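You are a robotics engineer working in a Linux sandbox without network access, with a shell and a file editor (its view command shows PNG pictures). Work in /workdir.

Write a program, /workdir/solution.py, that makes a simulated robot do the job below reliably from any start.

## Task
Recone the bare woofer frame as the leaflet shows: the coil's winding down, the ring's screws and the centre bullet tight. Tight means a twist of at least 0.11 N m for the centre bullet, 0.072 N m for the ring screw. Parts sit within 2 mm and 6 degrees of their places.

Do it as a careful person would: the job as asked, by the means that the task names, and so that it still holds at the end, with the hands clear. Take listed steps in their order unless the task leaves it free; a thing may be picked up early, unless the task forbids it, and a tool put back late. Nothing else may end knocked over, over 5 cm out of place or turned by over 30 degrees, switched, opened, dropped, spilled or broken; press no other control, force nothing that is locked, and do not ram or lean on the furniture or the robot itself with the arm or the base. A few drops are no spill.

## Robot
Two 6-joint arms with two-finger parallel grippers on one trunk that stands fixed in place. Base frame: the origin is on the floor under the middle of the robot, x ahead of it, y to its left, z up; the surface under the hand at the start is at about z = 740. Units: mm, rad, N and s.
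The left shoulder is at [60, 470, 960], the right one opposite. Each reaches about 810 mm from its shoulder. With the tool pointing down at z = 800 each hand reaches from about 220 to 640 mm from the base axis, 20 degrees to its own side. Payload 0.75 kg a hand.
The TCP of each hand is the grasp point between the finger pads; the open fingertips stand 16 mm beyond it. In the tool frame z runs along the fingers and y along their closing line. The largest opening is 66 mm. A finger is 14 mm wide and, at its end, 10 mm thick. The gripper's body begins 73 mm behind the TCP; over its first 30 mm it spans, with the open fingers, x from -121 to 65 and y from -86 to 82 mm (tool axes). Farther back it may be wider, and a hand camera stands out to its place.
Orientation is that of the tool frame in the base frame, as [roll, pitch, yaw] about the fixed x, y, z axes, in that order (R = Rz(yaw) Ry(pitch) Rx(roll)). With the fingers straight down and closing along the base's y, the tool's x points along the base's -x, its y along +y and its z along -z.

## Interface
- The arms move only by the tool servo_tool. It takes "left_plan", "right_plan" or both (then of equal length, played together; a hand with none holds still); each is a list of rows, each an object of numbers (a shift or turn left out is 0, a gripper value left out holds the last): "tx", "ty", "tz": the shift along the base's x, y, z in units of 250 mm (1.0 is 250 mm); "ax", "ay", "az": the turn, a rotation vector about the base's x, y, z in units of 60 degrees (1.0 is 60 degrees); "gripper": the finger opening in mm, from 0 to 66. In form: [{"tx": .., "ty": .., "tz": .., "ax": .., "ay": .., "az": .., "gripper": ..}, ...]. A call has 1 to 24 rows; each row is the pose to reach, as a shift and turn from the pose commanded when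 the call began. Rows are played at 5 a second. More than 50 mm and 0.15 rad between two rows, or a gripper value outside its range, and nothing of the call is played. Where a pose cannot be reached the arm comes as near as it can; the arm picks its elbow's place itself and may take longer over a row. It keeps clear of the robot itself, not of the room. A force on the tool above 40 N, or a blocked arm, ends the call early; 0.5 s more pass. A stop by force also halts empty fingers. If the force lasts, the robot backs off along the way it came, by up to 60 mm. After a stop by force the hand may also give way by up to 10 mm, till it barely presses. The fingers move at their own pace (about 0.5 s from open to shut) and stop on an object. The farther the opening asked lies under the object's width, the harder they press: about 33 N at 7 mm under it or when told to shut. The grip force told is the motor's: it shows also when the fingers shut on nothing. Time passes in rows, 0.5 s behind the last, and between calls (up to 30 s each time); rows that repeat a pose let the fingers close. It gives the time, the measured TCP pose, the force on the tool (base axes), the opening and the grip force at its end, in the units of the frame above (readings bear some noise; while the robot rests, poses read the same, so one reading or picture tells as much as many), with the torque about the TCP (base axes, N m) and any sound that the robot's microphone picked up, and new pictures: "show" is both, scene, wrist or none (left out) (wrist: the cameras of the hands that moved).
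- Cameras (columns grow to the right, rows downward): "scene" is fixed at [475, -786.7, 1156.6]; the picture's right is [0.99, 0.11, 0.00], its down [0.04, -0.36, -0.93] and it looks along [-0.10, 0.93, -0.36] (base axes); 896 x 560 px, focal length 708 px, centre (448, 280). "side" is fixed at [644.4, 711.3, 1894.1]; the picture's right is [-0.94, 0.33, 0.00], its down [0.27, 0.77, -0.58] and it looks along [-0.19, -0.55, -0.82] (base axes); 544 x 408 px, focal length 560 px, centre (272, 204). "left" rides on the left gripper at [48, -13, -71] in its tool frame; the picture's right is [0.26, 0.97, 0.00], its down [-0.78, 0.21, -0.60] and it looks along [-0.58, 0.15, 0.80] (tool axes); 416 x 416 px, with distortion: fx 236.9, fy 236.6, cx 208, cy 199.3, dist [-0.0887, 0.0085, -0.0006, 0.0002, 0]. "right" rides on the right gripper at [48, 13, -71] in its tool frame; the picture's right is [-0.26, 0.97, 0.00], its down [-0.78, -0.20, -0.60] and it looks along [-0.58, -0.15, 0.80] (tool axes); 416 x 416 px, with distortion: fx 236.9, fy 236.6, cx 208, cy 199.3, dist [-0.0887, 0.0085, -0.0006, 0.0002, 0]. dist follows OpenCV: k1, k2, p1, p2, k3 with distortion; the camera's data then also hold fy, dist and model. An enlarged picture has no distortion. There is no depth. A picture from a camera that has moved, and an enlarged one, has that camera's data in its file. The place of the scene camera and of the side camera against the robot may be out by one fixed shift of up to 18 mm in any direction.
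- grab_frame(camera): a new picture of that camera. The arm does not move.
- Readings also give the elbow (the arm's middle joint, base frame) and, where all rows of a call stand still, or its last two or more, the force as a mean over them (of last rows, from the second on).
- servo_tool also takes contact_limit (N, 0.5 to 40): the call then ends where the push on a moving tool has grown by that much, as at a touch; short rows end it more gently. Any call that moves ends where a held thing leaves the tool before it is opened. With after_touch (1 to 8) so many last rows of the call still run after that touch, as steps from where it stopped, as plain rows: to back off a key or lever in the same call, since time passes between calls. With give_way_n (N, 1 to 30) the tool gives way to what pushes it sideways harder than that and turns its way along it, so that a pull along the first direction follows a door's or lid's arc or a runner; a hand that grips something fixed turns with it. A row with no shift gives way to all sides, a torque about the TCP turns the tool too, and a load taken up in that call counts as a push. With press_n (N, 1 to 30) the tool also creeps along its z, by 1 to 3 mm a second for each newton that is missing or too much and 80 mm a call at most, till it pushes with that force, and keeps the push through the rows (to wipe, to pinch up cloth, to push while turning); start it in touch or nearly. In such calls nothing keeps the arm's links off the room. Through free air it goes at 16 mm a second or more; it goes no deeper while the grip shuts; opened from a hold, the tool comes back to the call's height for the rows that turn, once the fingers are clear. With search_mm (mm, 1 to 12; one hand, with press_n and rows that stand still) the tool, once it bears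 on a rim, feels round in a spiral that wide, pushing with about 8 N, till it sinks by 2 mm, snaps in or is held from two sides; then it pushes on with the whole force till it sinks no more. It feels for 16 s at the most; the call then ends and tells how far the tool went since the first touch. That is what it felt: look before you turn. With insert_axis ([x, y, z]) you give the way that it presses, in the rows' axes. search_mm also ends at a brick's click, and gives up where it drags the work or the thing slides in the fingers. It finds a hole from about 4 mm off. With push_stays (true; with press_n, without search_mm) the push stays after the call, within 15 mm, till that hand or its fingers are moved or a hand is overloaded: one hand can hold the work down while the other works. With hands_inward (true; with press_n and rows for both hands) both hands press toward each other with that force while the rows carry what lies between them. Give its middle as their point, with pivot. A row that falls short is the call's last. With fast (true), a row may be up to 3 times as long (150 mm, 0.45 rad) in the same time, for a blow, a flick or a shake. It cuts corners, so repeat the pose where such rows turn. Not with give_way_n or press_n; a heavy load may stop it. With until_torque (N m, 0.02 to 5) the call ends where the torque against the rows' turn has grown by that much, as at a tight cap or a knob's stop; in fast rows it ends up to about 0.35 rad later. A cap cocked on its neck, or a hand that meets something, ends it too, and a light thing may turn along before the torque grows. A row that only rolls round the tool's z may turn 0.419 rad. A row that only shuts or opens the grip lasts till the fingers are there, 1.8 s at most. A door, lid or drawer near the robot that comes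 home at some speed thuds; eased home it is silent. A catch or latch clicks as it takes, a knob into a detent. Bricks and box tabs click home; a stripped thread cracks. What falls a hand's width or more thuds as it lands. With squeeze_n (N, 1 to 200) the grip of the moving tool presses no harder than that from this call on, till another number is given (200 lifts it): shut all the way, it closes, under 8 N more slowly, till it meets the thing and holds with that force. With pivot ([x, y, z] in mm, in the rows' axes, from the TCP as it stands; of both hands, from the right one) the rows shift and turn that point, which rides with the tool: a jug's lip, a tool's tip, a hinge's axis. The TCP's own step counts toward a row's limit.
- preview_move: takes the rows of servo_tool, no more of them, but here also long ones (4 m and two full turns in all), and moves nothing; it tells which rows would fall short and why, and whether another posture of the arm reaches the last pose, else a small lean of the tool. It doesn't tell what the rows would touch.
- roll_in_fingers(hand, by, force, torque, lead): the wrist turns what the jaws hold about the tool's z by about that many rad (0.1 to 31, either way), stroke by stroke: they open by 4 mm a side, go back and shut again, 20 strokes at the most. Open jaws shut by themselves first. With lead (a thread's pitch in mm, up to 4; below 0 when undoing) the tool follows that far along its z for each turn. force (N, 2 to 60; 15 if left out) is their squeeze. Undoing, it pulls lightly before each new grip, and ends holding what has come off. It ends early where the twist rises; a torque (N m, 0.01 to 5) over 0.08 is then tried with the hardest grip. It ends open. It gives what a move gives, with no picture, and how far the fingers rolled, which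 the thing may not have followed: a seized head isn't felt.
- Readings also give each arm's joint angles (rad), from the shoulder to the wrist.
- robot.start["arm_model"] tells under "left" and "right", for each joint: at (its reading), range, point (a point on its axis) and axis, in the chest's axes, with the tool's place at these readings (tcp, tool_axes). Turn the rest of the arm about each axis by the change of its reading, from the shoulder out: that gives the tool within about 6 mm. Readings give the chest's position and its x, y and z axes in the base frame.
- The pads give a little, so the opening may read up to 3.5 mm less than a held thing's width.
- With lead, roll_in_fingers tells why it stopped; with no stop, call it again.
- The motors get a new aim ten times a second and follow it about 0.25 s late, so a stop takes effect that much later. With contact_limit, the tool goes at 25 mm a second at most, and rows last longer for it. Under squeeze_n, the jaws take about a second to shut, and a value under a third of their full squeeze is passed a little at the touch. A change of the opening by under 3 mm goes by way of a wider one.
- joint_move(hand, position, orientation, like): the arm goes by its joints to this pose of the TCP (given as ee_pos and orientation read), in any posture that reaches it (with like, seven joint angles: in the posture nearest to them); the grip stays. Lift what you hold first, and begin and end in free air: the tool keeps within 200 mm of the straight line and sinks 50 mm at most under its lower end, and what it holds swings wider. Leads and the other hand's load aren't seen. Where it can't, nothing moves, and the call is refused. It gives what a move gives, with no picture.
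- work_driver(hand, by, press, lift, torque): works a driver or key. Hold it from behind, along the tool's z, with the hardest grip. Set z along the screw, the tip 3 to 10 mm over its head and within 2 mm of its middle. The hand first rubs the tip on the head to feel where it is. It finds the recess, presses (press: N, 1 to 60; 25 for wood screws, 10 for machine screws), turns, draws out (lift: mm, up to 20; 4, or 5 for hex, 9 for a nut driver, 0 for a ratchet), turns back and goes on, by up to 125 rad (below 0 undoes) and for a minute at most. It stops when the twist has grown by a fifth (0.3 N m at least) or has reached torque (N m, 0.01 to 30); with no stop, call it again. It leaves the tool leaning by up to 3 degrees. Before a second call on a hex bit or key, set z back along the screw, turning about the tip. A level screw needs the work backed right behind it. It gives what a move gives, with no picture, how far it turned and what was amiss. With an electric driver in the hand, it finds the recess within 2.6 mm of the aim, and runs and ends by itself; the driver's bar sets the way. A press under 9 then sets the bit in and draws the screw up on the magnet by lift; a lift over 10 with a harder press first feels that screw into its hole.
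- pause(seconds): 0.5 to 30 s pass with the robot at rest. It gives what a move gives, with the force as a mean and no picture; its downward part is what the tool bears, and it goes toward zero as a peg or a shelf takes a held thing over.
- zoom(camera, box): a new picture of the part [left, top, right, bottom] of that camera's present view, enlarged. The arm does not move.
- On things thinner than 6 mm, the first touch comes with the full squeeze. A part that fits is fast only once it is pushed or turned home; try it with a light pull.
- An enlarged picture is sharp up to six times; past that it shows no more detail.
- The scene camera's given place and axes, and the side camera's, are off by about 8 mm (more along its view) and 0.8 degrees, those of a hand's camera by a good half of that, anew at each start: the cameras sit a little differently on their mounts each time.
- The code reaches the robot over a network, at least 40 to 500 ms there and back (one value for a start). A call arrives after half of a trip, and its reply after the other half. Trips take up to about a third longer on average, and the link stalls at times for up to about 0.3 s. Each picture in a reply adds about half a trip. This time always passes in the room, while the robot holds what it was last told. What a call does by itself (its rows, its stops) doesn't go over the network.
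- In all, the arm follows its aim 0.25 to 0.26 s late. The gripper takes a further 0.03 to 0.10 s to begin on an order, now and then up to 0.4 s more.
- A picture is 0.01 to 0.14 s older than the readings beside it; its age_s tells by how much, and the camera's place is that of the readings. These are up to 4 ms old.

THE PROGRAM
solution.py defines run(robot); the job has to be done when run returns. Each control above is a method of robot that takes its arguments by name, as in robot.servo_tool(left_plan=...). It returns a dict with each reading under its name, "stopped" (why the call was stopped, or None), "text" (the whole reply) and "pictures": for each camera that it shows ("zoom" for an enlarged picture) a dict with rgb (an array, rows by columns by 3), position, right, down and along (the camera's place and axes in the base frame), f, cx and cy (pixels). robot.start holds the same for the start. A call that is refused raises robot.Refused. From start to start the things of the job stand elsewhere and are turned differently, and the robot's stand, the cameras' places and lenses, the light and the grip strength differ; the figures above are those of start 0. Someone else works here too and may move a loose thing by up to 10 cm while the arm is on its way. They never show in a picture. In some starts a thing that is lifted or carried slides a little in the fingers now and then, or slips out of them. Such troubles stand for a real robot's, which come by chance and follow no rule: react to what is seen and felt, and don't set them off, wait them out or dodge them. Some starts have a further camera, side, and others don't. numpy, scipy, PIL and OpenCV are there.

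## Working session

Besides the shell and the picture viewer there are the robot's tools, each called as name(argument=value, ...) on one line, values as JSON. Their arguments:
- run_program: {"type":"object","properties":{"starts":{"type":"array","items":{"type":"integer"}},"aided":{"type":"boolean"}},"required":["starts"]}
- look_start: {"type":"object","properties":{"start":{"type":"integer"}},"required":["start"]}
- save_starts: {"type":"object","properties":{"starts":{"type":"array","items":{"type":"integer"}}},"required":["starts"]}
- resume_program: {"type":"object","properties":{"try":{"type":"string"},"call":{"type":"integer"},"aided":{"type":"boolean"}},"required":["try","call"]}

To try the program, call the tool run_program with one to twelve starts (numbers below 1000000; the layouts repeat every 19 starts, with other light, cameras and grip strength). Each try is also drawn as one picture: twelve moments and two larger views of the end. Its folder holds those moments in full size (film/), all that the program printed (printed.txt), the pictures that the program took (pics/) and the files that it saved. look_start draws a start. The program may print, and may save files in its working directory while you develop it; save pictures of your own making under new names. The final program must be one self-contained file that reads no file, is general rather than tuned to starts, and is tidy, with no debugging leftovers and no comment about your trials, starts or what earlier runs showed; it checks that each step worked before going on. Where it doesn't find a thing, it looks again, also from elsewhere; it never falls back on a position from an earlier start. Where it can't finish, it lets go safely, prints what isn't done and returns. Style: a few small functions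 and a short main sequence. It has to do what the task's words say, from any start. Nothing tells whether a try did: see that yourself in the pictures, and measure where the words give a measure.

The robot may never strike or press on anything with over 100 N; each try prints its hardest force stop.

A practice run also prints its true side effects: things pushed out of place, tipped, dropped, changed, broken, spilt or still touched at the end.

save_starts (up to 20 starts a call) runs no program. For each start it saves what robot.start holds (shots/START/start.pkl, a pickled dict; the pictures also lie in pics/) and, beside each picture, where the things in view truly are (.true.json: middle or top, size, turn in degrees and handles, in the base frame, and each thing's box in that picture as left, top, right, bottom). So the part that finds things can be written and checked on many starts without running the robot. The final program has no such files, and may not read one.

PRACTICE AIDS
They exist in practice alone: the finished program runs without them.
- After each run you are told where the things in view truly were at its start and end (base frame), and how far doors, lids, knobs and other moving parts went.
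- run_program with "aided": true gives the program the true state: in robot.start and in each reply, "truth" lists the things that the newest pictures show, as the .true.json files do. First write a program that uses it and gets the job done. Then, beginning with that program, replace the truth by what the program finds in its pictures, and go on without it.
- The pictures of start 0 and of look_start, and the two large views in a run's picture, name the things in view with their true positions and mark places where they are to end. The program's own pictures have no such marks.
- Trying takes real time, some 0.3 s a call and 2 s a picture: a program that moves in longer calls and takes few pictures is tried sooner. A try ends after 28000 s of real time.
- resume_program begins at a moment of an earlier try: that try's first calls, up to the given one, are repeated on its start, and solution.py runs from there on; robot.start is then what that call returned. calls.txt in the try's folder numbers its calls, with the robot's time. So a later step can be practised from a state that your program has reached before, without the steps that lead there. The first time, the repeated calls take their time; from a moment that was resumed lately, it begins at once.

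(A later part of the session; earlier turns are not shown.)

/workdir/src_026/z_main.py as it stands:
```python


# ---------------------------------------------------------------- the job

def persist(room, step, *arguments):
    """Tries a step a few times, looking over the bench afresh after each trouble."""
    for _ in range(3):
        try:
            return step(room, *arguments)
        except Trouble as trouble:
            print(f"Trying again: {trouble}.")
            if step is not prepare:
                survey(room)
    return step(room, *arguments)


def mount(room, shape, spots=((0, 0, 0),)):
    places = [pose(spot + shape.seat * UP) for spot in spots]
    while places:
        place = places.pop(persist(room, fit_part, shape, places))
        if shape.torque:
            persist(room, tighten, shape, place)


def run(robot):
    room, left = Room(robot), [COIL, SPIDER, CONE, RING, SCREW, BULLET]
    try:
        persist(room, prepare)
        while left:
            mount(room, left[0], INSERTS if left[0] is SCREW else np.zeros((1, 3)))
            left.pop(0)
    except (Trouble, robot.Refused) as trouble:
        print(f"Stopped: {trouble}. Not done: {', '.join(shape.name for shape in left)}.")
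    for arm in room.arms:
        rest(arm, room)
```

```bash
cd /workdir; cat src/d_vision.py src/e_finding.py
```

```text
# ---------------------------------------------------------------- seeing

FINGER = np.array([[-2.3, 0, 16.3], [8.8, 0, 16.3], [8.8, 2, 16.3], [-25, 5, -60], [-25, 60, -60], [20, 7.5, -42], [20, 30, -42]])


def finger_points(opening, side):
    return (FINGER + [0, opening / 2, 0]) * [1, side, 1]


def lens_pixel(arm, point):
    """Where a point shows in the hand camera's own, distorted picture, and how far ahead of it the point lies."""
    seen = placed(inv(arm.tool() @ arm.eye()), point)
    flat = seen[:2] / seen[2]
    square, (k1, k2) = flat @ flat, arm.lens["dist"][:2]
    return flat * (1 + k1 * square + k2 * square ** 2) * arm.lens["f"] + [arm.lens["cx"], arm.lens["cy"]], seen[2]


class View:
    """An enlarged picture from a hand camera, in log colours, with the fingers blanked out."""

    def __init__(self, arm, box):
        picture = arm.robot.zoom(camera=arm.name, box=[float(edge) for edge in box])["pictures"]["zoom"]
        self.arm, self.f, self.middle = arm, picture["f"], np.array([picture["cx"], picture["cy"]]) - 0.5
        self.q = backward(shifted(camera_pose(picture) @ inv(arm.mount), -arm.shoulder))
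        self.rgb = picture["rgb"]
        self.colours = np.log(cv2.GaussianBlur(picture["rgb"].astype(np.float32), (0, 0), 0.7) + 10)
        green = self.colours[(abs(self.colours @ GREENER - 0.2) < 0.14) & (self.colours @ BLUER > -0.2)]
        self.bench = np.median(green, axis=0) if len(green) else np.full(3, np.nan)
        for side in (-1, 1):
            self.blank(placed(arm.tool(self.q), finger_points(arm.opening, side)))

    def blank(self, points):
        cv2.fillConvexPoly(self.colours, cv2.convexHull(self.pixels(points).round().astype(np.int32)), (np.nan,) * 3)

    def camera(self, error=None):
        return self.arm.tool(self.q, error) @ self.arm.eye(error)

    def pixels(self, points, camera=None):
        seen = placed(inv(self.camera() if camera is None else camera), points)
        return seen[..., :2] / np.maximum(seen[..., 2:], 1) * self.f + self.middle

    def shows(self, part):
        pixels = self.pixels(part.hull())
        return (pixels.max(axis=0) > 0).all() and (pixels.min(axis=0) < len(self.rgb)).all()

    def sample(self, pixels):
        x, y = pixels.astype(np.float32).transpose(2, 0, 1)
        return cv2.remap(self.colours, x, y, cv2.INTER_LINEAR, borderValue=(np.nan,) * 3)


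def look(arm, point, radius):
    """A view of a ball of this radius round a point, from where the hand is."""
    size = len(arm.lens["rgb"])
    pixel, depth = lens_pixel(arm, point)
    half = np.clip(radius * arm.lens["f"] / depth, size / 12, size / 2)
    pixel = np.clip(pixel, half, size - half)
    return View(arm, np.r_[pixel - half, pixel + half])


def eyed(arm, part, margin=6):
    return look(arm, part.middle(), np.hypot(part.shape.radius, part.shape.height / 2) + margin)


def agreed(rises, normals):
    """Where, on its line across the outline, each edge lies at the one shift of the picture that suits most of them."""
    middle = (rises.shape[1] - 1) / 2
    shifts = np.mgrid[-middle:middle:41j, -middle:middle:41j].reshape(2, -1)
    places = np.rint(middle + normals @ shifts[:, norm(shifts, axis=0) <= middle]).astype(int)
    votes = np.take_along_axis(np.minimum(rises, 0.3), places, axis=1).sum(axis=0)
    return places[:, votes.argmax()]


class Edges:
    """The edges found in a view within reach (mm) of a part's outline, expected at a pose.

    On steel, which mirrors, any change of colour counts that goes across the outline rather than along it.
    """

    def __init__(self, view, part, at, reach):
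        self.view, self.camera = view, view.camera()
        camera = inv(at) @ self.camera
        points, normals, colours = part.shape.outline(camera[:3, 3], part.sunk)
        normals = (normals @ camera[:3, :3])[:, :2]
        normals /= norm(normals, axis=1, keepdims=True)
        self.pixel = max(np.median(placed(inv(camera), points)[:, 2]), 20) / view.f
        self.blur = max(1.0, 0.15 / self.pixel)
        count = int(max(reach / self.pixel / self.blur, 1.5) * 2) + 2
        steps = np.arange(-count, count + 1) * self.blur / 2
        expected = view.pixels(placed(at, points))
        lines = expected[:, None] + steps[:, None] * normals[:, None]
        shades = np.exp(view.sample(lines))
        visible = np.isfinite(shades[:, count - 3:count + 4]).all(axis=(1, 2))
        means = np.nansum(shades, axis=1, keepdims=True) / np.maximum(np.isfinite(shades).sum(axis=1, keepdims=True), 1)
        changes = shades[:, 3:] + shades[:, 2:-1] - shades[:, 1:-2] - shades[:, :-3]
        rises = likely = np.einsum("nsc,nc->ns", np.nan_to_num(changes / means), colours)
        if part.shape.mark[0] is STEEL:
            middles, aside = (lines[:, 1:-2] + lines[:, 2:-1]) / 2, normals[:, None, ::-1] * [self.blur, -self.blur]
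            along = np.exp(view.sample(middles + aside)) - np.exp(view.sample(middles - aside))
            rises = 3 * np.fmax(norm(changes / (means + 20), axis=2) - 2 * norm(along / (means + 20), axis=2), 0)
            likely = rises * (abs(np.arange(rises.shape[1]) - agreed(rises, normals)[:, None]) < 4)
        best = 1 + likely[:, 1:-1].argmax(axis=1)
        before, peak, after = (rises[np.arange(len(best)), best + i] for i in (-1, 0, 1))
        offsets = steps[best] + self.blur * (0.75 + (before - after) / np.minimum(before - 2 * peak + after, -1e-6) / 4)
        good = visible & (peak > 0.12) & (peak >= before) & (peak >= after)
        self.points, self.normals, self.visible = points[good], normals[good], visible.sum()
        self.found = (expected + offsets[:, None] * normals)[good]

    def misses(self, at, error=None):
        pixels = self.view.pixels(placed(at, self.points), self.camera if error is None else self.view.camera(error))
        return np.sum((pixels - self.found) * self.normals, axis=1) / self.blur


def tamed(misses, scale):
    """Residuals in which strays count for little."""
    return np.sign(misses) * np.sqrt(np.log1p((misses / scale) ** 2))


def refit(part, views, spread, reaches=(4, 2, 1, 0.5), least=None, axes=np.eye(3)):
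    """Moves a part, free by spread along and about the axes, to suit the views; returns the share of its outline found, or 0."""
    def at(free):
        return nudged(part.at, np.kron(np.eye(2), axes) @ (free * spread))

    def misses(free):
        tried = at(free)
        return np.concatenate([free] + [tamed(e.misses(tried), max(0.5, reach / e.pixel / e.blur / 4)) for e in edges])

    views, free = [view for view in views if view.shows(part)], np.zeros(6)
    for reach in reaches:
        edges = [Edges(view, part, at(free), reach) for view in views]
        free = least_squares(misses, free, max_nfev=8, ftol=1e-3).x
    share = sum(np.sum(abs(e.misses(at(free))) < max(1, 0.3 / e.pixel / e.blur)) for e in edges) / max(sum(e.visible for e in edges), 30)
    if share < (least or part.shape.least):
        return 0.0
    part.at = at(free)
    return share


# ---------------------------------------------------------------- finding

CELL = 1.5
PLAN = np.stack(np.meshgrid(np.arange(200, 700, CELL), np.arange(-560, 500, CELL), [0.0], indexing="ij"), -1)[:, :, 0]
WORK_AREA = (abs(PLAN - [460, 0, 0]) < [195, 440, 1]).all(axis=2)


def known_mean(layers):
    count = np.isfinite(layers).sum(axis=0)
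    return np.where(count, np.nansum(layers, axis=0) / np.maximum(count, 1), np.nan)


def tone_plan(views, tone, height):
    """How well a plan of the bench, drawn at this height over it, shows a tone in the mean of the views."""
    plans = []
    for view in views:
        tones = (view.colours - view.bench) @ np.array([GREENER, BLUER, BRIGHTER]).T
        likeness = np.exp(-np.sum(((tones - tone[0]) / tone[1]) ** 2, axis=2)).astype(np.float32)
        axes = np.array([[0, CELL, 0], [CELL, 0, 0], PLAN[0, 0] + (BENCH + height) * UP - view.camera()[:3, 3]]).T
        lens = np.array([[view.f, 0, view.middle[0]], [0, view.f, view.middle[1]], [0, 0, 1]])
        plans.append(cv2.warpPerspective(likeness, lens @ view.camera()[:3, :3].T @ axes, PLAN.shape[1::-1],
                                         flags=cv2.INTER_LINEAR | cv2.WARP_INVERSE_MAP, borderValue=np.nan))
    return known_mean(plans)


def ring_mean(plan, inner, outer):
    """The mean of a plan on a ring round each point, where enough of it is seen."""
    line = np.arange(-int(outer / CELL), int(outer / CELL) + 1) * CELL
    radii = np.hypot(line[:, None], line[None])
    kernel = ((radii >= inner) & (radii <= outer)).astype(np.float32)
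    seen, total = (cv2.filter2D(layer.astype(np.float32), -1, kernel, borderType=cv2.BORDER_CONSTANT)
                   for layer in (np.isfinite(plan), np.nan_to_num(plan)))
    return np.where(seen > 0.35 * kernel.sum(), total / np.maximum(seen, 1), np.nan)


def spots(views, shape, fallen=False):
    """Places on the bare bench where the shape's mark shows, the likeliest first."""
    tone, height, inner, outer = shape.mark
    height, clear = height + shape.stands, outer + 4
    if fallen:
        height, inner, clear = min(shape.mark[1], shape.radius), inner * (not shape.lies), max(outer, shape.height / 2) + 4
    plan = tone_plan(views, tone, height)
    score = ring_mean(plan, inner, outer) - 1.5 * np.nan_to_num(ring_mean(plan, clear, clear + 6))
    score = np.nan_to_num(score) * (ring_mean(tone_plan(views, BARE, height), clear, clear + 21) > (0.15 if fallen else 0.25))
    score *= (score > (0.17 if tone is STEEL and not fallen else 0.08)) * (0.4 + 0.6 * WORK_AREA)
    while score.max() > 0:
        spot = PLAN.reshape(-1, 3)[score.argmax()]
        yield spot + BENCH * UP
        score[norm(PLAN - spot, axis=2) < clear + 6] = 0


def hole_angle(part, views):
    """How far the part's holes are turned from where its pose has them."""
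    count, z, colour = part.shape.holes
    angles = np.radians(np.arange(360))
    points = placed(part.at, (HOLE_CIRCLE + np.arange(-4, 5))[:, None, None] * level(angles) + z * UP)
    shades = np.vstack([view.sample(view.pixels(points)) @ colour for view in views])
    folded = np.nan_to_num(known_mean((shades - np.nanmedian(shades)).reshape(-1, 360 // count)))
    return wrapped(angles[np.argmax(sum(np.roll(folded, shift) for shift in range(-3, 4)))], 2 * np.pi / count)


def settle(part, views, loose=0.0):
    """Fits a part that is only roughly placed; loose frees its height and tilt. Returns the share of its outline found."""
    leans, widest = part.shape.leans + loose, part.shape.radius / 2
    spread = [4, 4, 30 * leans, leans, leans, 0.1 * (part.at[2, 2] < 0.9)]
    refit(part, views, spread, np.minimum((10, 6, 4, 2), widest), least=0.1)
    if part.shape.holes:
        part.at, spread[5] = part.at @ pose(rotation=about_z(hole_angle(part, views))), 0.03
    return refit(part, views, spread, np.minimum((3, 2, 1, 0.5), widest))


def find(shape, views, count=1, yaw=0.0, loose=0.0):
    """Up to count upright parts of this shape. Those of steel are too faint to fit from afar."""
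    parts = []
    for spot in islice(spots(views, shape), count + 3):
        part = Part(shape, pose(spot + shape.stands * UP, about_z(yaw)))
        if len(parts) < count and (shape.mark[0] is STEEL or settle(part, views, loose)):
            parts.append(part)
    return parts


def slide(part, views):
    """Shifts a part sideways to where its outline crosses the most edges, and returns how marked these are."""
    step = max(part.shape.radius, part.shape.height) / 20
    shifts, marked = step * np.mgrid[-15:16, -15:16, 0:1].reshape(3, -1).T, 0
    for view in views:
        camera = inv(part.at) @ view.camera()
        points, normals, _ = part.shape.outline(camera[:3, 3], part.sunk)
        points, normals = placed(part.at, points) + shifts[:, None], normals @ part.at[:3, :3].T
        normals *= step / norm(normals, axis=1, keepdims=True)
        change = view.sample(view.pixels(points + normals)) - view.sample(view.pixels(points - normals))
        marked += np.minimum(np.nan_to_num(norm(change, axis=2) + 3 * abs(change @ GREENER)), 0.5).mean(axis=1)
    part.at = shifted(part.at, shifts[marked.argmax()])
    return marked.max()


def upend(part, views):
    """Turns the coil's pose end over end, and says so, if its red winding shows at the top."""
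    redder = 0
    for view in views:
        camera = placed(inv(part.at), view.camera()[:3, 3])
        side = 14.3 * level(heading(camera) + np.linspace(-0.6, 0.6, 9)) + np.array([6, 34])[:, None, None] * UP
        ends = np.median(view.sample(view.pixels(placed(part.at, side))) @ GREENER, axis=1)
        redder += np.nan_to_num(ends[0] - ends[1]) * max(0, norm(camera[:2]) - 20) / norm(camera)
    if redder > 0.02:
        part.at = part.at @ pose(COIL.height * UP, about_y(np.pi))
    return redder > 0.02


def recognise(shape, poses, views, sunk=0):
    """The part that the views show in about one of these poses, if they show one."""
    guesses = sorted((Part(shape, at, sunk) for at in poses), key=lambda part: -slide(part, views))[:4]
    shares = [settle(part, views, 0.03 if shape.lies else 0.1) for part in guesses]
    if max(shares) < max(shape.least, 0.45):
        return None
    part = guesses[np.argmax(shares)]
    if shape is COIL:
        upend(part, views)
    return part


def drivers(x, y):
    """The wooden block with its middle at this spot, and the two screwdrivers that stand in it."""
    return [post(x, y, 811, 0, 72, 190), post(x, y + 41, 967, 8, 30, 30), post(x - 6, y + 41, 856, 6, 52), post(x, y - 45, 938, 18)]


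def find_drivers(views):
    wood = np.nan_to_num(tone_plan(views, WOOD, 70))
    score = cv2.blur(wood, (131, 53)) - cv2.blur(wood, (161, 83))
    row, column = np.unravel_index(score.argmax(), score.shape)
    if score.max() < 0.1:
        return []
    across = np.pad(wood[row:row + 50, max(column - 60, 0):column + 60].mean(axis=1), (0, 3))
    return drivers(*PLAN[row, column, :2] + [CELL * np.argmax(across[:-3] - across[3:]) - 31, 0])


def find_leaflet(views):
    """The foot of the leaning leaflet, as x over y."""
    paper = cv2.blur(np.nan_to_num(tone_plan(views, PAPER, 0)), (25, 5)) * (PLAN[..., 0] > 570) > 0.45
    foot = np.where(paper.any(axis=0), PLAN[paper.argmax(axis=0), 0, 0], 900.0)
    return PLAN[0, :, 1], cv2.erode(foot[None], np.ones((1, 33), np.uint8))[0]


def find_free_spots(views):
    """Places in the middle of the bench with nothing near them."""
    bare = np.nan_to_num(ring_mean(tone_plan(views, BARE, 0), 0, 45))[60:190:25, 180:570:25]
    return PLAN[60:190:25, 180:570:25][bare > 0.8 * bare.max()] + BENCH * UP
```

```bash
cd /workdir; cat src/f_planning.py src/g_calibrate.py src/h_survey.py
```

```text
# ---------------------------------------------------------------- keeping clear

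def box_points(low, high, spacing=20):
    """Points on the faces of a box."""
    axes = [np.linspace(a, b, int((b - a) / spacing) + 2) for a, b in zip(low, high)]
    points = np.stack(np.meshgrid(*axes), -1).reshape(-1, 3)
    return points[((points == low) | (points == high)).any(axis=1)]


HAND_BODY = np.vstack([box_points(*box) for box in (
    ((-47, -86, -108), (37, 86, -73)), ((35, -28, -95), (65, 28, -66)),
    ((-132, -30, -165), (-40, 30, -95)), ((-35, -30, -225), (30, 30, -108)))])
FINGER_BODY = np.vstack([np.linspace([x0, y0, 16], [x1, y1, -52], 9) for x0, x1 in ((-2, -25), (9, 30)) for y0, y1 in ((0, 0), (4, 32))])
STAND = post(0, 0, 835, depth=340, width=1400)
UNSEEN = [post(0, 0, 970, 2000)]


def hand_points(arm, tool, opening):
    """Points on the fingers, the hand, what it holds and the forearm's underside."""
    q, finger = arm.joints(tool), FINGER_BODY + [0, opening / 2, 0]
    elbow = arm.shoulder + about_z(q[0]) @ (UPPER_ARM * about_y(q[1] + UPPER_ARM_BEND)[:, 2])
    forearm = np.linspace(placed(tool, [0, 0, -HAND]), elbow, 12)[:, None] + 25 * np.vstack([level(q[0] + np.array([-1.57, 1.57])), -UP])
    load = [arm.load.hull()] if arm.load else []
    return np.vstack([placed(tool, np.vstack([finger, finger * [1, -1, 1], HAND_BODY, *load])), forearm.reshape(-1, 3)])


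class Room:
    """The arms and what stands before them: the woofer, loose parts, fixtures and the leaflet."""

    def __init__(self, robot):
        self.arms = [Arm(robot, "left"), Arm(robot, "right")]
        self.woofer, self.parts, self.free, self.examined, self.whim = None, [], [], [], 0.0
        self.wanted = [COIL, SPIDER, CONE, RING, SCREW, SCREW, SCREW, SCREW, BULLET]
        self.fixtures, self.leaflet = UNSEEN, ([0], [900])

    def other(self, arm):
        return self.arms[arm is self.arms[0]]

    def posts(self, skip=()):
        return np.array(self.fixtures + [part.post() for part in self.parts + [self.woofer] if part and part not in skip])

    def inside(self, part):
        """Whether a part is in or on the woofer."""
        return norm((part.middle() - self.woofer.middle())[:2]) < FRAME.radius and part.middle()[2] > BENCH + 25

    def loose(self, shape):
        return [part for part in self.parts if part.shape is shape]

    def missing(self, shape):
        return self.wanted.count(shape) - len(self.loose(shape))

    def add(self, part):
        if part and all(norm(part.middle() - other.middle()) > 7 for other in self.loose(part.shape)):
            self.parts.append(part)

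    def crowding(self, points, posts, margin=20.0):
        """0 where the points keep the margin from the posts, the robot's stand and the leaflet; 1 or more where they touch."""
        (x, y, z), (middle_x, middle_y, top, radius, half_x, half_y) = points.T, np.vstack([posts, STAND]).T[:, :, None]
        beyond = np.array([abs(x - middle_x) - half_x, abs(y - middle_y) - half_y])
        aside = np.hypot(*np.maximum(beyond, 0)) + np.minimum(beyond.max(axis=0), 0)
        gaps = np.vstack([np.maximum(aside - radius, z - top),
                          np.maximum(0.87 * (np.interp(y, *self.leaflet) + 0.55 * (z - BENCH) - x), z - 1010)])
        return np.sum(np.maximum(1 - gaps.min(axis=1) / margin, 0) ** 3)


def hidden(arm, room, tool, target, posts):
    """0 where the hand's camera has a free sight of a point from this pose; 1 or more where something stands between."""
    beside = posts[norm(posts[:, :2] - target[:2], axis=1) > posts[:, 3]]
    return room.crowding(np.linspace(target, (tool @ arm.eye())[:3, 3], 16)[3:], beside, 10)


def lifted(arm, tool, height):
    """The pose raised to this height, and drawn toward the shoulder as far as the reach needs."""
    tool = shifted(tool, max(0, height - tool[2, 3]) * UP)
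    wrist = placed(tool, [0, 0, -HAND]) - arm.shoulder
    return shifted(tool, -level(heading(wrist)) * max(0, norm(wrist[:2]) - np.sqrt((REACH - 18) ** 2 - wrist[2] ** 2)))


def route(arm, room, goal):
    """The legs that lead up, across and down to a pose, no higher than is needed to keep clear."""
    routes, start, posts = [], arm.tool(), room.posts()
    for height in (830, 870, 910, 960, 1010, 1060, 1110):
        first, second = lifted(arm, start, height), lifted(arm, goal, height)
        legs = [arm.line(first), arm.arc(second, first), arm.line(goal, start=second)]
        crowding = [room.crowding(hand_points(arm, arm.tool(q), arm.opening), posts, 35) for leg in legs for q in leg]
        routes.append((max(crowding) + height / 5000, legs))
        if max(crowding) <= max(crowding[0], crowding[-1]):
            break
    return min(routes, key=lambda option: option[0])[1]


def go(arm, room, goal):
    for _ in range(3):
        if all(abs(leg[-1] - arm.q).max() < 0.02 or arm.follow(leg) for leg in route(arm, room, goal)):
            return
    raise Trouble(f"the {arm.name} arm was stopped on its way: {arm.reply['stopped']}")


def aimed(arm, target, rotation, distance):
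    """The tool pose of this rotation whose camera sees target at this distance, just past the fingertips."""
    eye = arm.eye()
    sight = eye[:3, 3] + distance * (eye[:3, 2] + 0.1 * eye[:3, 1])
    return pose(target - rotation @ sight, rotation)


def rest(arm, room):
    """Takes an arm out of the way, to where its camera watches the middle of the bench."""
    if not arm.resting:
        go(arm, room, aimed(arm, np.array([370, 0, RIM]), hand_down(-1.44 * arm.side, 0.28), 577))
        arm.grip(66)
        arm.resting = True


def travel(arm, room, goal):
    rest(room.other(arm), room)
    arm.resting = False
    go(arm, room, goal)


# ---------------------------------------------------------------- choosing grips

def standoff(tool):
    """Where the hand waits and looks before it goes in."""
    return shifted(tool @ pose([0, 0, -50]), 15 * UP)


def easiest(arm, room, part, grip, skip=()):
    """Of the part's like poses, the one that suits a grip best, with its cost: 1 or more where the hand touches something."""
    best, inside = (np.inf, part.at), room.inside(part)
    posts = room.posts([part, *skip] + [room.woofer] * int(inside))
    upright = np.cos(part.shape.slant) if inside else 0.4
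    options = [(arm.awkwardness(at @ grip) + room.whim * CHANCE.random(), at) for at in part.like_poses() if -(at @ grip)[2, 2] > upright]
    for cost, at in sorted(options, key=lambda option: option[0]):
        tool = at @ grip
        if cost < best[0] and arm.span(standoff(tool)) < REACH and placed(tool, HAND_BODY)[:, 2].min() > BENCH + 6:
            passing = [tool] + [lifted(arm, standoff(tool), height) for height in (0, 900, 960, 1020)]
            cost += room.crowding(np.vstack([hand_points(arm, there, part.shape.width + 14) for there in passing]), posts)
            cost += room.crowding(placed(tool, HAND_BODY), np.array([room.woofer.post()]), 12)
            cost += 0.3 * min(hidden(arm, room, standoff(tool), part.middle(), posts), 1)
            best = min(best, (cost, at), key=lambda option: option[0])
    return best


def grip_on(shape, tilt, skew=0.0, side=0):
    """A tool pose in the part's frame. On a part that lies it may be turned askew, for the fingers square the part as they shut."""
    lean = abs(np.sin(tilt))
    rotation = turn(skew * about_y(-shape.lies * np.sign(tilt))[:, 2]) @ hand_down(0, tilt)
    spot = np.array([0, side * 66.7, shape.grip_height])
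    spot += rotation[:, 2] * min(shape.radius / 2, 3.5) * lean ** 2 if shape.lies else 2.5 * lean * UP
    return pose(rotation=about_z(np.pi / 8 * bool(side))) @ pose(spot - rotation @ TIP, rotation)


def stops_for(room, part):
    """Poses in which a part could wait on the bare bench."""
    free = [spot for spot in room.free if not room.crowding(spot[None], room.posts([part]), part.shape.radius + 35)]
    return [Part(part.shape, at) for spot in unlike(free, 6, tuple) for at in part.shape.resting(spot, 6)]


def choose(room, parts, places, skews):
    """The cost, arm, part and grip of the easiest move, and its goal: a place's number, or a stop on the bench on the way there."""
    def costs(group, skip=(), askew=False):
        return np.array([[easiest(arm, room, part, grip_on(shape, tilt, skew * askew, side), skip)[0] + bias * abs(tilt) + abs(skew)
                          for arm, tilt, skew, side in ways] for part in group]).reshape(-1, len(ways))

    shape = parts[0].shape
    tilts = [0, 8, 16, 24, 32, 40, 50, 60, -15, -30] + [-40, -50, -60, 80, -80, 100, -100, 120, -120, 135] * bool(shape.lies)
    ways = list(product(room.arms, np.radians(tilts), skews, (-1, 1) if shape is RING else (0,)))
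    bias = 0.6 if shape is RING else 0.2
    picks, sets = costs(parts, askew=True), costs([Part(shape, room.woofer.at @ place) for place in places], parts)
    direct = picks[:, None] + sets
    pairs = zip(*linear_sum_assignment(np.minimum(direct.min(axis=2), 10)))
    row, goal = min(pairs, key=lambda pair: direct[pair].min())
    part, cost, way = parts[row], direct[row, goal].min(), direct[row, goal].argmin()
    if cost > 1.5 and picks[row].min() < cost - 0.5:
        stops = stops_for(room, part)
        halts = costs(stops, [part])
        totals = picks[row] + halts + np.minimum((halts[:, None] + sets).min(axis=(1, 2)), 2)[:, None]
        if totals.min(initial=np.inf) < cost:
            stop, way = np.unravel_index(totals.argmin(), totals.shape)
            cost, goal = totals.min(), stops[stop]
    return cost, ways[way][0], part, grip_on(shape, *ways[way][1:]), goal


def plan(room, parts, places):
    cost, arm, part, grip, goal = choose(room, parts, places, [0])
    if cost > 2 and part.at[2, 2] < 0.5:
        cost, arm, part, grip, goal = choose(room, [part], places, [0, 0.35, -0.35, 0.7, -0.7])
    if cost > 3.5:
        room.parts.remove(part)
        raise Trouble(f"no arm can take the {part.shape.name} to its place")
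    part.at = easiest(arm, room, part, grip)[1]
    return arm, part, grip, goal


# ---------------------------------------------------------------- calibration

def viewpoints(arm, room, target, distances):
    """Clear poses from which the hand's camera sees a point."""
    options, posts = [], room.posts()
    for _ in range(4000):
        yaw, lean = heading(target - arm.shoulder) + CHANCE.uniform(-2.6, 2.6), CHANCE.uniform(-0.65, 0.65, 2)
        tool = aimed(arm, target, turn([*lean, 0]) @ hand_down(yaw), CHANCE.uniform(*distances))
        if (tool @ arm.eye())[2, 2] < -0.62 and tool[0, 3] > 200 and tool[2, 3] > BENCH + 55 and arm.awkwardness(tool) < 0.3:
            options += [tool] * bool(room.crowding(hand_points(arm, tool, 66), posts, 25) + hidden(arm, room, tool, target, posts) == 0)
        if len(options) > 120:
            break
    return options


def unlike(options, count, traits):
    """So many of the options, chosen to differ as much as they can in their traits, and sorted by the last of these."""
    traits, chosen = np.array([traits(option) for option in options]), [0][:len(options)]
    while len(chosen) < min(count, len(options)):
        chosen.append(np.argmax(norm(traits[:, None] - traits[chosen], axis=2).min(axis=1)))
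    return [options[i] for i in sorted(chosen, key=lambda i: traits[i, -1])]


def adjust(room, scales):
    """Sets the arms' errors so that all their sightings show one level frame, and puts the woofer there."""
    def unpack(free):
        return free[:-3].reshape(2, -1) * ERROR_SPREAD, nudged(room.woofer.at, np.r_[free[-3:-1] * 30, 0, 0, 0, free[-1] * 0.2])

    def misses(free, scale):
        errors, at = unpack(free)
        return np.concatenate([free] + [tamed(edges.misses(at, error), scale)
                                        for arm, error in zip(room.arms, errors) for edges in arm.sightings])

    free = np.r_[np.ravel([arm.error / ERROR_SPREAD for arm in room.arms]), 0, 0, 0]
    for scale in scales:
        free = least_squares(misses, free, args=(scale,), max_nfev=4).x
    errors, room.woofer.at = unpack(free)
    for arm, error in zip(room.arms, errors):
        arm.error = error


def sight(arm, room):
    """Adds a sighting of the bare frame from where the hand is."""
    frame, known = Part(FRAME, room.woofer.at), len(arm.sightings) > 1
    view = look(arm, placed(frame.at, 60 * UP), 95 if known else 150)
    if not known or settle(frame, [view], 0.05) < 0.7:
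        frame, = find(FRAME, [view], yaw=heading(frame.at[:3, 0]), loose=0.1) or [frame]
    if refit(frame, [view], [1, 1, 2, 0.02, 0.02, 0.02], (1, 0.5), least=0.6):
        arm.sightings.append(Edges(view, frame, frame.at, 0.5))
        if norm(gap(frame.at, room.woofer.at)[:2]) > 4:
            adjust(room, (20, 2))


def calibrate(room, count, distances):
    """Shows the frame to each hand's camera from many postures and from its rest, and fits the arms' errors to that."""
    for arm in room.arms:
        options = viewpoints(arm, room, placed(room.woofer.at, 65 * UP), distances)
        for tool in unlike(options, count, lambda tool: arm.joints(tool) * [2, 2, 2, 1, 1.5, 1]):
            travel(arm, room, tool)
            sight(arm, room)
        rest(arm, room)
        sight(arm, room)
    adjust(room, (20, 2, 0.7))
    for arm in room.arms:
        agreeing = [np.median(abs(edges.misses(room.woofer.at, arm.error))) < 1 for edges in arm.sightings]
        if sum(agreeing) < max(5, 0.75 * len(agreeing)):
            raise Trouble(f"the {arm.name} camera's views of the frame do not agree")


# ---------------------------------------------------------------- surveying

def overview(room, x, y, box):
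    """A view straight down from high over this spot, by the nearer hand."""
    arm = room.arms[y < 0]
    camera = pose([x, y, 1150], about_y(-0.08) @ [[0, -1, 0], [-1, 0, 0], [0, 0, -1]])
    travel(arm, room, camera @ inv(arm.eye()))
    return View(arm, box)


def find_frame(room):
    for y in (85, -85, 260, -260):
        for frame in find(FRAME, [overview(room, 280, y, (30, 0, 386, 356))], loose=0.1):
            return Part(FRAME, pose([*frame.at[:2, 3], BENCH], about_z(heading(frame.at[:3, 0]))))
    raise Trouble("the woofer frame is not to be seen")


def overviews(room, x=280, shift=0):
    return [overview(room, x, y + shift, (92, 0, 324, 232)) for y in (-85, -220, -360, 350, 220, 85)]


def blank_known(room, views):
    for view in views:
        for part in [room.woofer] + [part for part in room.parts if part.shape is not RING]:
            view.blank(part.hull())


def close_views(room, point, radius):
    """Views of a point from three sides, by the nearer arm that can."""
    for arm in sorted(room.arms, key=lambda arm: norm(arm.shoulder - point)):
        views, options = [], viewpoints(arm, room, point, (140 + radius / 2, 180 + radius / 2))
        for tool in unlike(options, 3, lambda tool: np.r_[3 * (tool @ arm.eye())[:3, 2], 0.2 * arm.joints(tool)[5]]):
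            travel(arm, room, tool)
            arm.grip(66)
            views.append(look(arm, point, radius))
        if views:
            return views
    return []


def examine(room, shape, spot, sunk=0):
    """Looks closely at a spot on the bench or in the woofer, and returns the part of this shape that is there."""
    views = close_views(room, spot + shape.height / 3 * UP, max(shape.radius + 25, 0.9 * shape.height))
    if spot[2] > BENCH + 1:
        poses = [pose(spot + height * UP) for height in (0, 4, 9, 15)]
    else:
        poses = [at for height in {0, shape.stands} for at in shape.resting(spot + height * UP, 24)]
    return recognise(shape, poses, views, sunk) if views else None


def search(room, shape, views):
    """Examines the spots where a missing part might stand or lie, first those not yet examined."""
    def looks(spot):
        return sum(norm(spot - other) < 10 for other in room.examined)

    blank_known(room, views)
    posts, before = room.posts(room.loose(RING)), len(room.examined)
    likely = [spot for both in zip_longest(*(islice(spots(views, shape, fallen), 8) for fallen in (True, False))) for spot in both]
    for spot in sorted((spot for spot in likely if spot is not None and room.crowding(spot[None], posts, 8) < 0.1), key=looks):
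        if room.missing(shape) and len(room.examined) < before + 4 and all(norm(spot - other) > 10 for other in room.examined[before:]):
            room.examined.append(spot)
            room.add(examine(room, shape, spot))


def survey(room):
    """Finds the fixtures, the free spots and the parts."""
    views, room.parts = overviews(room), []
    room.fixtures, room.leaflet, room.free = find_drivers(views), find_leaflet(views), find_free_spots(views)
    for shape in (CONE, SPIDER, COIL, RING, BULLET, SCREW):
        blank_known(room, views)
        room.parts += find(shape, views, room.missing(shape))
    for shape in filter(room.missing, (CONE, SPIDER, COIL, RING, BULLET)):
        search(room, shape, views)


def gather(room, shape, places):
    """Looks for the missing parts of a shape: over the bench, each time from elsewhere, and at its places in the woofer."""
    search(room, shape, overviews(room, CHANCE.uniform(270, 340), CHANCE.uniform(-50, 50)))
    for place in places:
        if room.missing(shape):
            room.add(examine(room, shape, placed(room.woofer.at, place[:3, 3]), shape.sunk))


def prepare(room):
    """Calibrates the arms from high up, where nothing is in the way, then surveys the bench and calibrates low down."""
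    for arm in room.arms:
        arm.sightings = []
    room.fixtures = UNSEEN
    room.woofer = find_frame(room)
    calibrate(room, 6, (250, 420))
    survey(room)
    calibrate(room, 5, (125, 210))


def watch_woofer(arm, room):
    """Follows the woofer: with the resting hand's camera if it has moved far, and finely with the working hand's."""
    woofer, watcher = room.woofer, room.other(arm)
    seen = Part(woofer.shape, woofer.at)
    views = [eyed(watcher, woofer, 20), eyed(arm, woofer)]
    for view in views * bool(arm.load):
        view.blank(placed(arm.tool(), arm.load.hull()))
    if settle(seen, views[:1]) < 0.5:
        seen, = find(woofer.shape, [eyed(watcher, woofer, 120)], yaw=heading(woofer.at[:3, 0])) or [woofer]
    if norm(gap(woofer.at, seen.at)[:2]) > 1.5:
        woofer.at = seen.at
    woofer.at = woofer.at @ pose(rotation=about_z(hole_angle(woofer, views)))
    refit(woofer, views, [2, 2, 0, 0, 0, 0.02], (2, 1, 0.5))
```

```bash
cd /workdir; cat src/i_handling.py src/z_main.py
```

```text
# ---------------------------------------------------------------- handling

HOPS = [(0, 0), (0, 0), (1.3, 0), (-1.3, 0), (0, 1.3), (0, -1.3)]


def gauge_grip(arm, *others):
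    """Measures how the held part sits in the fingers, as before or slid down in them; returns whether it shows there."""
    shape, tool = arm.load.shape, arm.tool()
    guesses = [Part(shape, shifted(tool @ arm.load.at, -slid * UP), arm.load.sunk) for slid in (0, 3, 6, 9)]
    views = [eyed(viewer, guesses[1], 9) for viewer in (arm, *others)]
    spread = {RING: [2, 0.6, 1.5, 0.03, 0.06, 0.03], SCREW: [1.5, 0.6, 0.5, 0.02, 0.06, 0]}.get(shape, [2, 0.6, 1.5, 0.01, 0.06, 0])
    spread = np.multiply(spread, 1 if others or shape is not RING else [1, 1, 0, 0, 0, 1])
    shares = np.array([refit(guess, views, spread, axes=tool[:3, :3]) for guess in guesses])
    arm.load.at = inv(tool) @ guesses[np.argmax(shares - [0, 0.1, 0.1, 0.1])].at
    return shares.any()


def squared(held, spot):
    """A part's pose in the tool once the fingers have turned it parallel to them and centred this spot of it."""
    axis = held[:3, 2]
    rotation = turn(np.arcsin(axis[1]) * np.cross([0, 1, 0], axis) / norm(axis[::2])) @ held[:3, :3]
    return pose(placed(held, spot) * [1, 0, 1] - rotation @ spot, rotation)


def pick(arm, room, part, grip):
    shape, leans = part.shape, part.shape.leans / 5
    spread = np.array([3, 3, 60 * leans, leans, leans, 0.04])
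    arm.grip(shape.width + 14)
    travel(arm, room, standoff(part.at @ grip))
    views = [eyed(arm, part, 10)]
    if not refit(part, views, spread, (6, 4, 2, 1, 0.5)) or shape is COIL and upend(part, views):
        raise Trouble(f"the {shape.name} is not as it was")
    arm.move(part.at @ grip @ pose([0, 0, -19]), pace=15)
    if not refit(part, [eyed(arm, part)], spread / 2, least=0.8 * shape.least):
        raise Trouble(f"the {shape.name} is no longer under the hand")
    if arm.approach(part.at @ grip, (part.at @ grip)[:3, 2]) > min(shape.height / 4 + 1.5, 8):
        raise Trouble(f"the hand was held up over the {shape.name}")
    arm.grip(0, squeeze_n=20)
    arm.grip(0, squeeze_n=200 if shape in (RING, SCREW) else 20)
    if abs(arm.opening - shape.width + 1) > 3:
        raise Trouble(f"the fingers missed the {shape.name}")
    arm.load = Part(shape, squared(inv(arm.tool()) @ part.at, placed(grip, TIP)))
    arm.move(shifted(arm.tool(), 30 * UP), pace=10)
    gauge_grip(arm)


def aim_screw(arm, room, place):
    """Checks that the held screw still hangs straight, and corrects the woofer's place by a close look at the hole."""
    if not gauge_grip(arm):
        raise Trouble("the screw has swung in the fingers")
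    expected = room.woofer.at @ shifted(place, (SCREW.entry - SCREW.seat) * UP)
    hole = Part(HOLE, expected)
    view = eyed(arm, hole)
    view.blank(placed(arm.tool(), arm.load.hull()))
    refit(hole, [view], [1, 1, 0.7, 0, 0, 0], (2, 1, 0.5))
    room.woofer.at = shifted(room.woofer.at, gap(expected, hole.at)[:3] * [1, 1, 0])


def insert(arm, room, place):
    """Sets the held part on its seat in the woofer, feeling round for the way in if it catches."""
    shape, woofer = arm.load.shape, room.woofer
    place = inv(woofer.at) @ easiest(arm, room, Part(shape, woofer.at @ place), inv(arm.load.at))[1]

    def over(height, hop=(0, 0)):
        return shifted(woofer.at @ place, [*hop, height - shape.seat]) @ inv(arm.load.at)

    for hop in HOPS:
        arm.load.sunk = 0
        travel(arm, room, lifted(arm, over(105), 0))
        watch_woofer(arm, room)
        gauge_grip(arm, *[room.other(arm)] * (shape is not SCREW))
        high = lifted(arm, over(105), 0)
        arm.follow(arm.line(high) + arm.line(over(shape.entry + 21, hop), 15, high))
        aim_screw(arm, room, place) if shape is SCREW else gauge_grip(arm)
        arm.approach(over(shape.entry + 1, hop), push=shape.push)
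        if arm.approach(over(shape.seat, hop), till=shape.drop, push=shape.push, pace=3) < shape.proud:
            arm.load.sunk = shape.sunk
            if shape is not SCREW or gauge_grip(arm):
                return
        arm.move(shifted(arm.tool(), (shape.entry - shape.seat + 6) * UP), pace=10)
    raise Trouble(f"the {shape.name} does not go down to its seat")


def let_go(arm):
    arm.load = None
    arm.relax()
    arm.grip(min(arm.opening + 12, 66))
    arm.move(standoff(arm.tool()), pace=12)


def set_down(arm, room, part):
    """Sets the held part down on the bench, in this pose or a like one."""
    part.at = easiest(arm, room, part, inv(arm.load.at))[1]
    travel(arm, room, shifted(part.at, 25 * UP) @ inv(arm.load.at))
    arm.approach(part.at @ inv(arm.load.at), till=-1, push=0.5, pace=4)
    room.parts.append(part)


def seated(room, part, place):
    miss = (room.woofer.at @ place - part.at)[:3]
    return norm(miss[:2, 3]) < 2 and abs(miss[2, 3]) < 2 and norm(miss[:, 2]) < 6 * DEGREE


def sighted(arm, room, shape, place):
    """The part that was just let go at a place in the woofer, as it shows from where the hand is or else from closer views."""
    watch_woofer(arm, room)
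    part = Part(shape, room.woofer.at @ place, shape.sunk)
    views = [eyed(viewer, part) for viewer in room.arms]
    if refit(part, views, [2, 2, 3, 0.04, 0.04, 0.02 * (shape is RING)], least=0.8 * shape.least) and seated(room, part, place):
        return part
    return examine(room, shape, placed(room.woofer.at, place[:3, 3]), shape.sunk)


def carry(room, parts, places):
    """Takes one of the parts to one of the places in the woofer, or a stop nearer to that, and looks where it has got to."""
    arm, part, grip, goal = plan(room, parts, places)
    try:
        try:
            pick(arm, room, part, grip)
        finally:
            room.parts.remove(part)
        if isinstance(goal, Part):
            return set_down(arm, room, goal)
        insert(arm, room, places[goal])
    except Trouble:
        if arm.load:
            stops = stops_for(room, part) if part.shape is SCREW or room.inside(part) else []
            set_down(arm, room, min(stops, key=lambda stop: easiest(arm, room, stop, inv(arm.load.at))[0], default=part))
        raise
    finally:
        let_go(arm)
    if part.shape is RING:
        room.woofer.shape = RINGED_FRAME
    room.add(sighted(arm, room, part.shape, places[goal]))


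# ---------------------------------------------------------------- tightening

ROLLS = np.arange(-2.7, 2.71, 0.3)


def stances(room, part):
    """Ways to turn a part: their cost, the arm, the tool's pose in the woofer at the start of a stroke, and the stroke's angle."""
    spot, posts = placed(room.woofer.at, np.r_[part.at[:2, 3], part.shape.turn_height]), room.posts([room.woofer])
    for arm in room.arms:
        for tilt in np.radians([0, 1, 2]):
            rotation = hand_down(heading(spot - arm.shoulder), tilt)
            tool = pose(spot - rotation @ [0, 0, 16], rotation)
            if arm.span(tool) < 580:
                rolled = [tool @ pose(rotation=about_z(angle)) for angle in ROLLS]
                clear = [room.crowding(hand_points(arm, there, part.shape.width + 10), posts) < 0.2 for there in rolled]
                for first, last in combinations(range(len(ROLLS)), 2):
                    sweep, aside = ROLLS[last] - ROLLS[first], abs(ROLLS[last] + ROLLS[first])
                    if sweep < 3.7 and all(clear[first:last + 1]):
                        yield arm.awkwardness(tool) + 8 * tilt + 1 / sweep + aside / 100, arm, inv(room.woofer.at) @ rolled[first], sweep


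def draw_near(room, part):
    """Slides the woofer a little, by its ring, toward the arm that is nearest to a part in it."""
    wrist = placed(room.woofer.at, np.r_[part.at[:2, 3], part.shape.turn_height + HAND + 16])
    arm = min(room.arms, key=lambda arm: norm(arm.shoulder - wrist))
    pull = level(heading(arm.shoulder - wrist)) * np.clip(norm(arm.shoulder - wrist) - 568, 15, 45)
    tools = [at @ grip_on(RING, 0, side=side) for at in Part(RING, pose(68 * UP)).like_poses() for side in (-1, 1)]
    tool = min(tools, key=lambda tool: arm.awkwardness(room.woofer.at @ tool) - (room.woofer.at @ tool)[:3, 3] @ pull / 1000)
    arm.grip(RING.width + 12)
    travel(arm, room, shifted(room.woofer.at @ tool, 45 * UP))
    watch_woofer(arm, room)
    arm.move(shifted(room.woofer.at @ tool, 18 * UP), pace=15)
    arm.approach(room.woofer.at @ tool)
    arm.grip(0, squeeze_n=20)
    start = arm.tool()
    arm.move(shifted(start, pull), pace=5)
    room.woofer.at = shifted(room.woofer.at, gap(start, arm.tool())[:3] * [1, 1, 0])
    let_go(arm)


def roll(arm, angle, opening, pace=0.4, **options):
    """Opens or shuts the fingers and turns the hand about them; returns how far it turned."""
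    count, start = int(abs(angle) / pace) + 1, arm.q[5]
    steps = [np.r_[0, 0, 0, arm.command[:3, 2] * angle * i / count] for i in range(count + 1)]
    arm.play(steps[:1] + steps[:23], gripper=opening, **options)
    return arm.q[5] - start


def take_stance(room, part):
    """Brings the open fingers down round a threaded part; returns the arm, its pose and the angle of its strokes."""
    if not any(stances(room, part)):
        draw_near(room, part)
    _, arm, tool, sweep = min(stances(room, part), key=lambda option: option[0], default=[None] * 4)
    if not arm:
        raise Trouble(f"no arm can turn the {part.shape.name}")
    arm.grip(part.shape.width + 16)
    travel(arm, room, lifted(arm, shifted(room.woofer.at @ tool, 45 * UP), 0))
    arm.order(forward(arm.q), arm.angles)
    watch_woofer(arm, room)
    tool = room.woofer.at @ tool
    if not arm.move(shifted(tool, 18 * UP), pace=12) or arm.approach(tool, till=0.5, push=0.5) > 4:
        raise Trouble(f"the hand was held up over the {part.shape.name}")
    arm.grip(part.shape.width + 6)
    return arm, tool, sweep


def stroke(arm, part, sweep, pace):
    """Grips and turns, near the thread's end only till the part holds against its twist; returns whether it held, and whether at once."""
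    shape, command = part.shape, arm.command
    arm.grip(0, squeeze_n=200)
    if abs(arm.opening - shape.width + 1) > 3:
        raise Trouble(f"the fingers missed the {shape.name}")
    turned = roll(arm, sweep, 0, pace, **{"until_torque": shape.torque} if part.turned + sweep > shape.thread - 3 else {})
    part.turned, held = part.turned + turned, bool(arm.reply["stopped"])
    if held:  # the stop has turned it back a little
        arm.order(command @ pose(rotation=about_z(turned)), arm.angles)
        roll(arm, min(shape.cinch, max(sweep - turned, 0.1)), 0)
    return held, turned < 1 and arm.opening > shape.width - 4


def run_down(arm, part, tool, sweep):
    """Turns a part down its thread, stroke by stroke, till it holds twice running or the full grip has slipped round it."""
    shape, angle, held_before = part.shape, arm.q[5], False
    for _ in range(int(shape.thread / sweep) + 10):
        arm.hover(shifted(tool, min(part.turned / shape.thread, 1) * (shape.home - shape.seat) * UP))
        held, at_once = stroke(arm, part, sweep, shape.pace if held_before else 0.4)
        if held and held_before and at_once or not held and part.turned > shape.thread + 10 and arm.opening > shape.width - 4:
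            return
        held_before = held
        roll(arm, angle - arm.q[5], shape.width + 6)
    raise Trouble(f"the {shape.name} does not get tight")


def tighten(room, part):
    """Tightens a part, whose pose is given in the woofer, and looks whether it has gone all the way down."""
    shape, part.turned = part.shape, min(part.turned, part.shape.thread)
    arm, tool, sweep = take_stance(room, part)
    try:
        run_down(arm, part, tool, sweep)
    finally:
        let_go(arm)
    home = shifted(part.at, (shape.home - shape.seat) * UP)
    seen = sighted(arm, room, shape, home)
    if not seen or not seated(room, seen, home):
        raise Trouble(f"the {shape.name} has not gone all the way down")


# ---------------------------------------------------------------- the job

def persist(room, step, *arguments, tries=4):
    """Tries a step a few times, and differently after a trouble."""
    for count in range(tries):
        try:
            room.whim = 0.15 * bool(count)
            return step(room, *arguments)
        except Trouble as trouble:
            if count == tries - 1:
                raise
            print(f"Trying again: {trouble}.")


def strike_off(room, shape, places):
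    """Strikes off the places in the woofer where a part of this shape has been seen to sit."""
    for part, place in product(room.loose(shape), places):
        if seated(room, part, place):
            room.parts.remove(part)
            room.wanted.remove(shape)
            places[:] = [other for other in places if other is not place]
    room.woofer.shape = FRAME if RING in room.wanted else RINGED_FRAME


def fill(room, shape, places):
    """Brings parts of this shape to the places in the woofer."""
    for _ in range(3 * len(places) + 1):
        if room.missing(shape):
            gather(room, shape, places)
        strike_off(room, shape, places)
        if not places:
            return
        if not room.loose(shape):
            raise Trouble(f"the {shape.name} is not to be seen")
        carry(room, room.loose(shape), places)
    raise Trouble(f"the {shape.name} does not get to its place")


def mount(room, shape):
    places = [pose(spot + shape.seat * UP) for spot in (INSERTS if shape is SCREW else np.zeros((1, 3)))]
    persist(room, fill, shape, list(places), tries=5 + len(places))
    places.sort(key=lambda place: min(norm(placed(room.woofer.at, place[:3, 3]) - arm.shoulder) for arm in room.arms))
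    for place in places * bool(shape.thread):
        persist(room, tighten, Part(shape, place))


def run(robot):
    room, left = Room(robot), [COIL, SPIDER, CONE, RING, SCREW, BULLET]
    try:
        persist(room, prepare)
        while left:
            mount(room, left[0])
            left.pop(0)
    except (Trouble, robot.Refused) as trouble:
        print(f"Stopped: {trouble}. Not done: {', '.join(shape.name for shape in left)}.")
    for arm in room.arms:
        with suppress(Trouble, robot.Refused):
            rest(arm, room)
```

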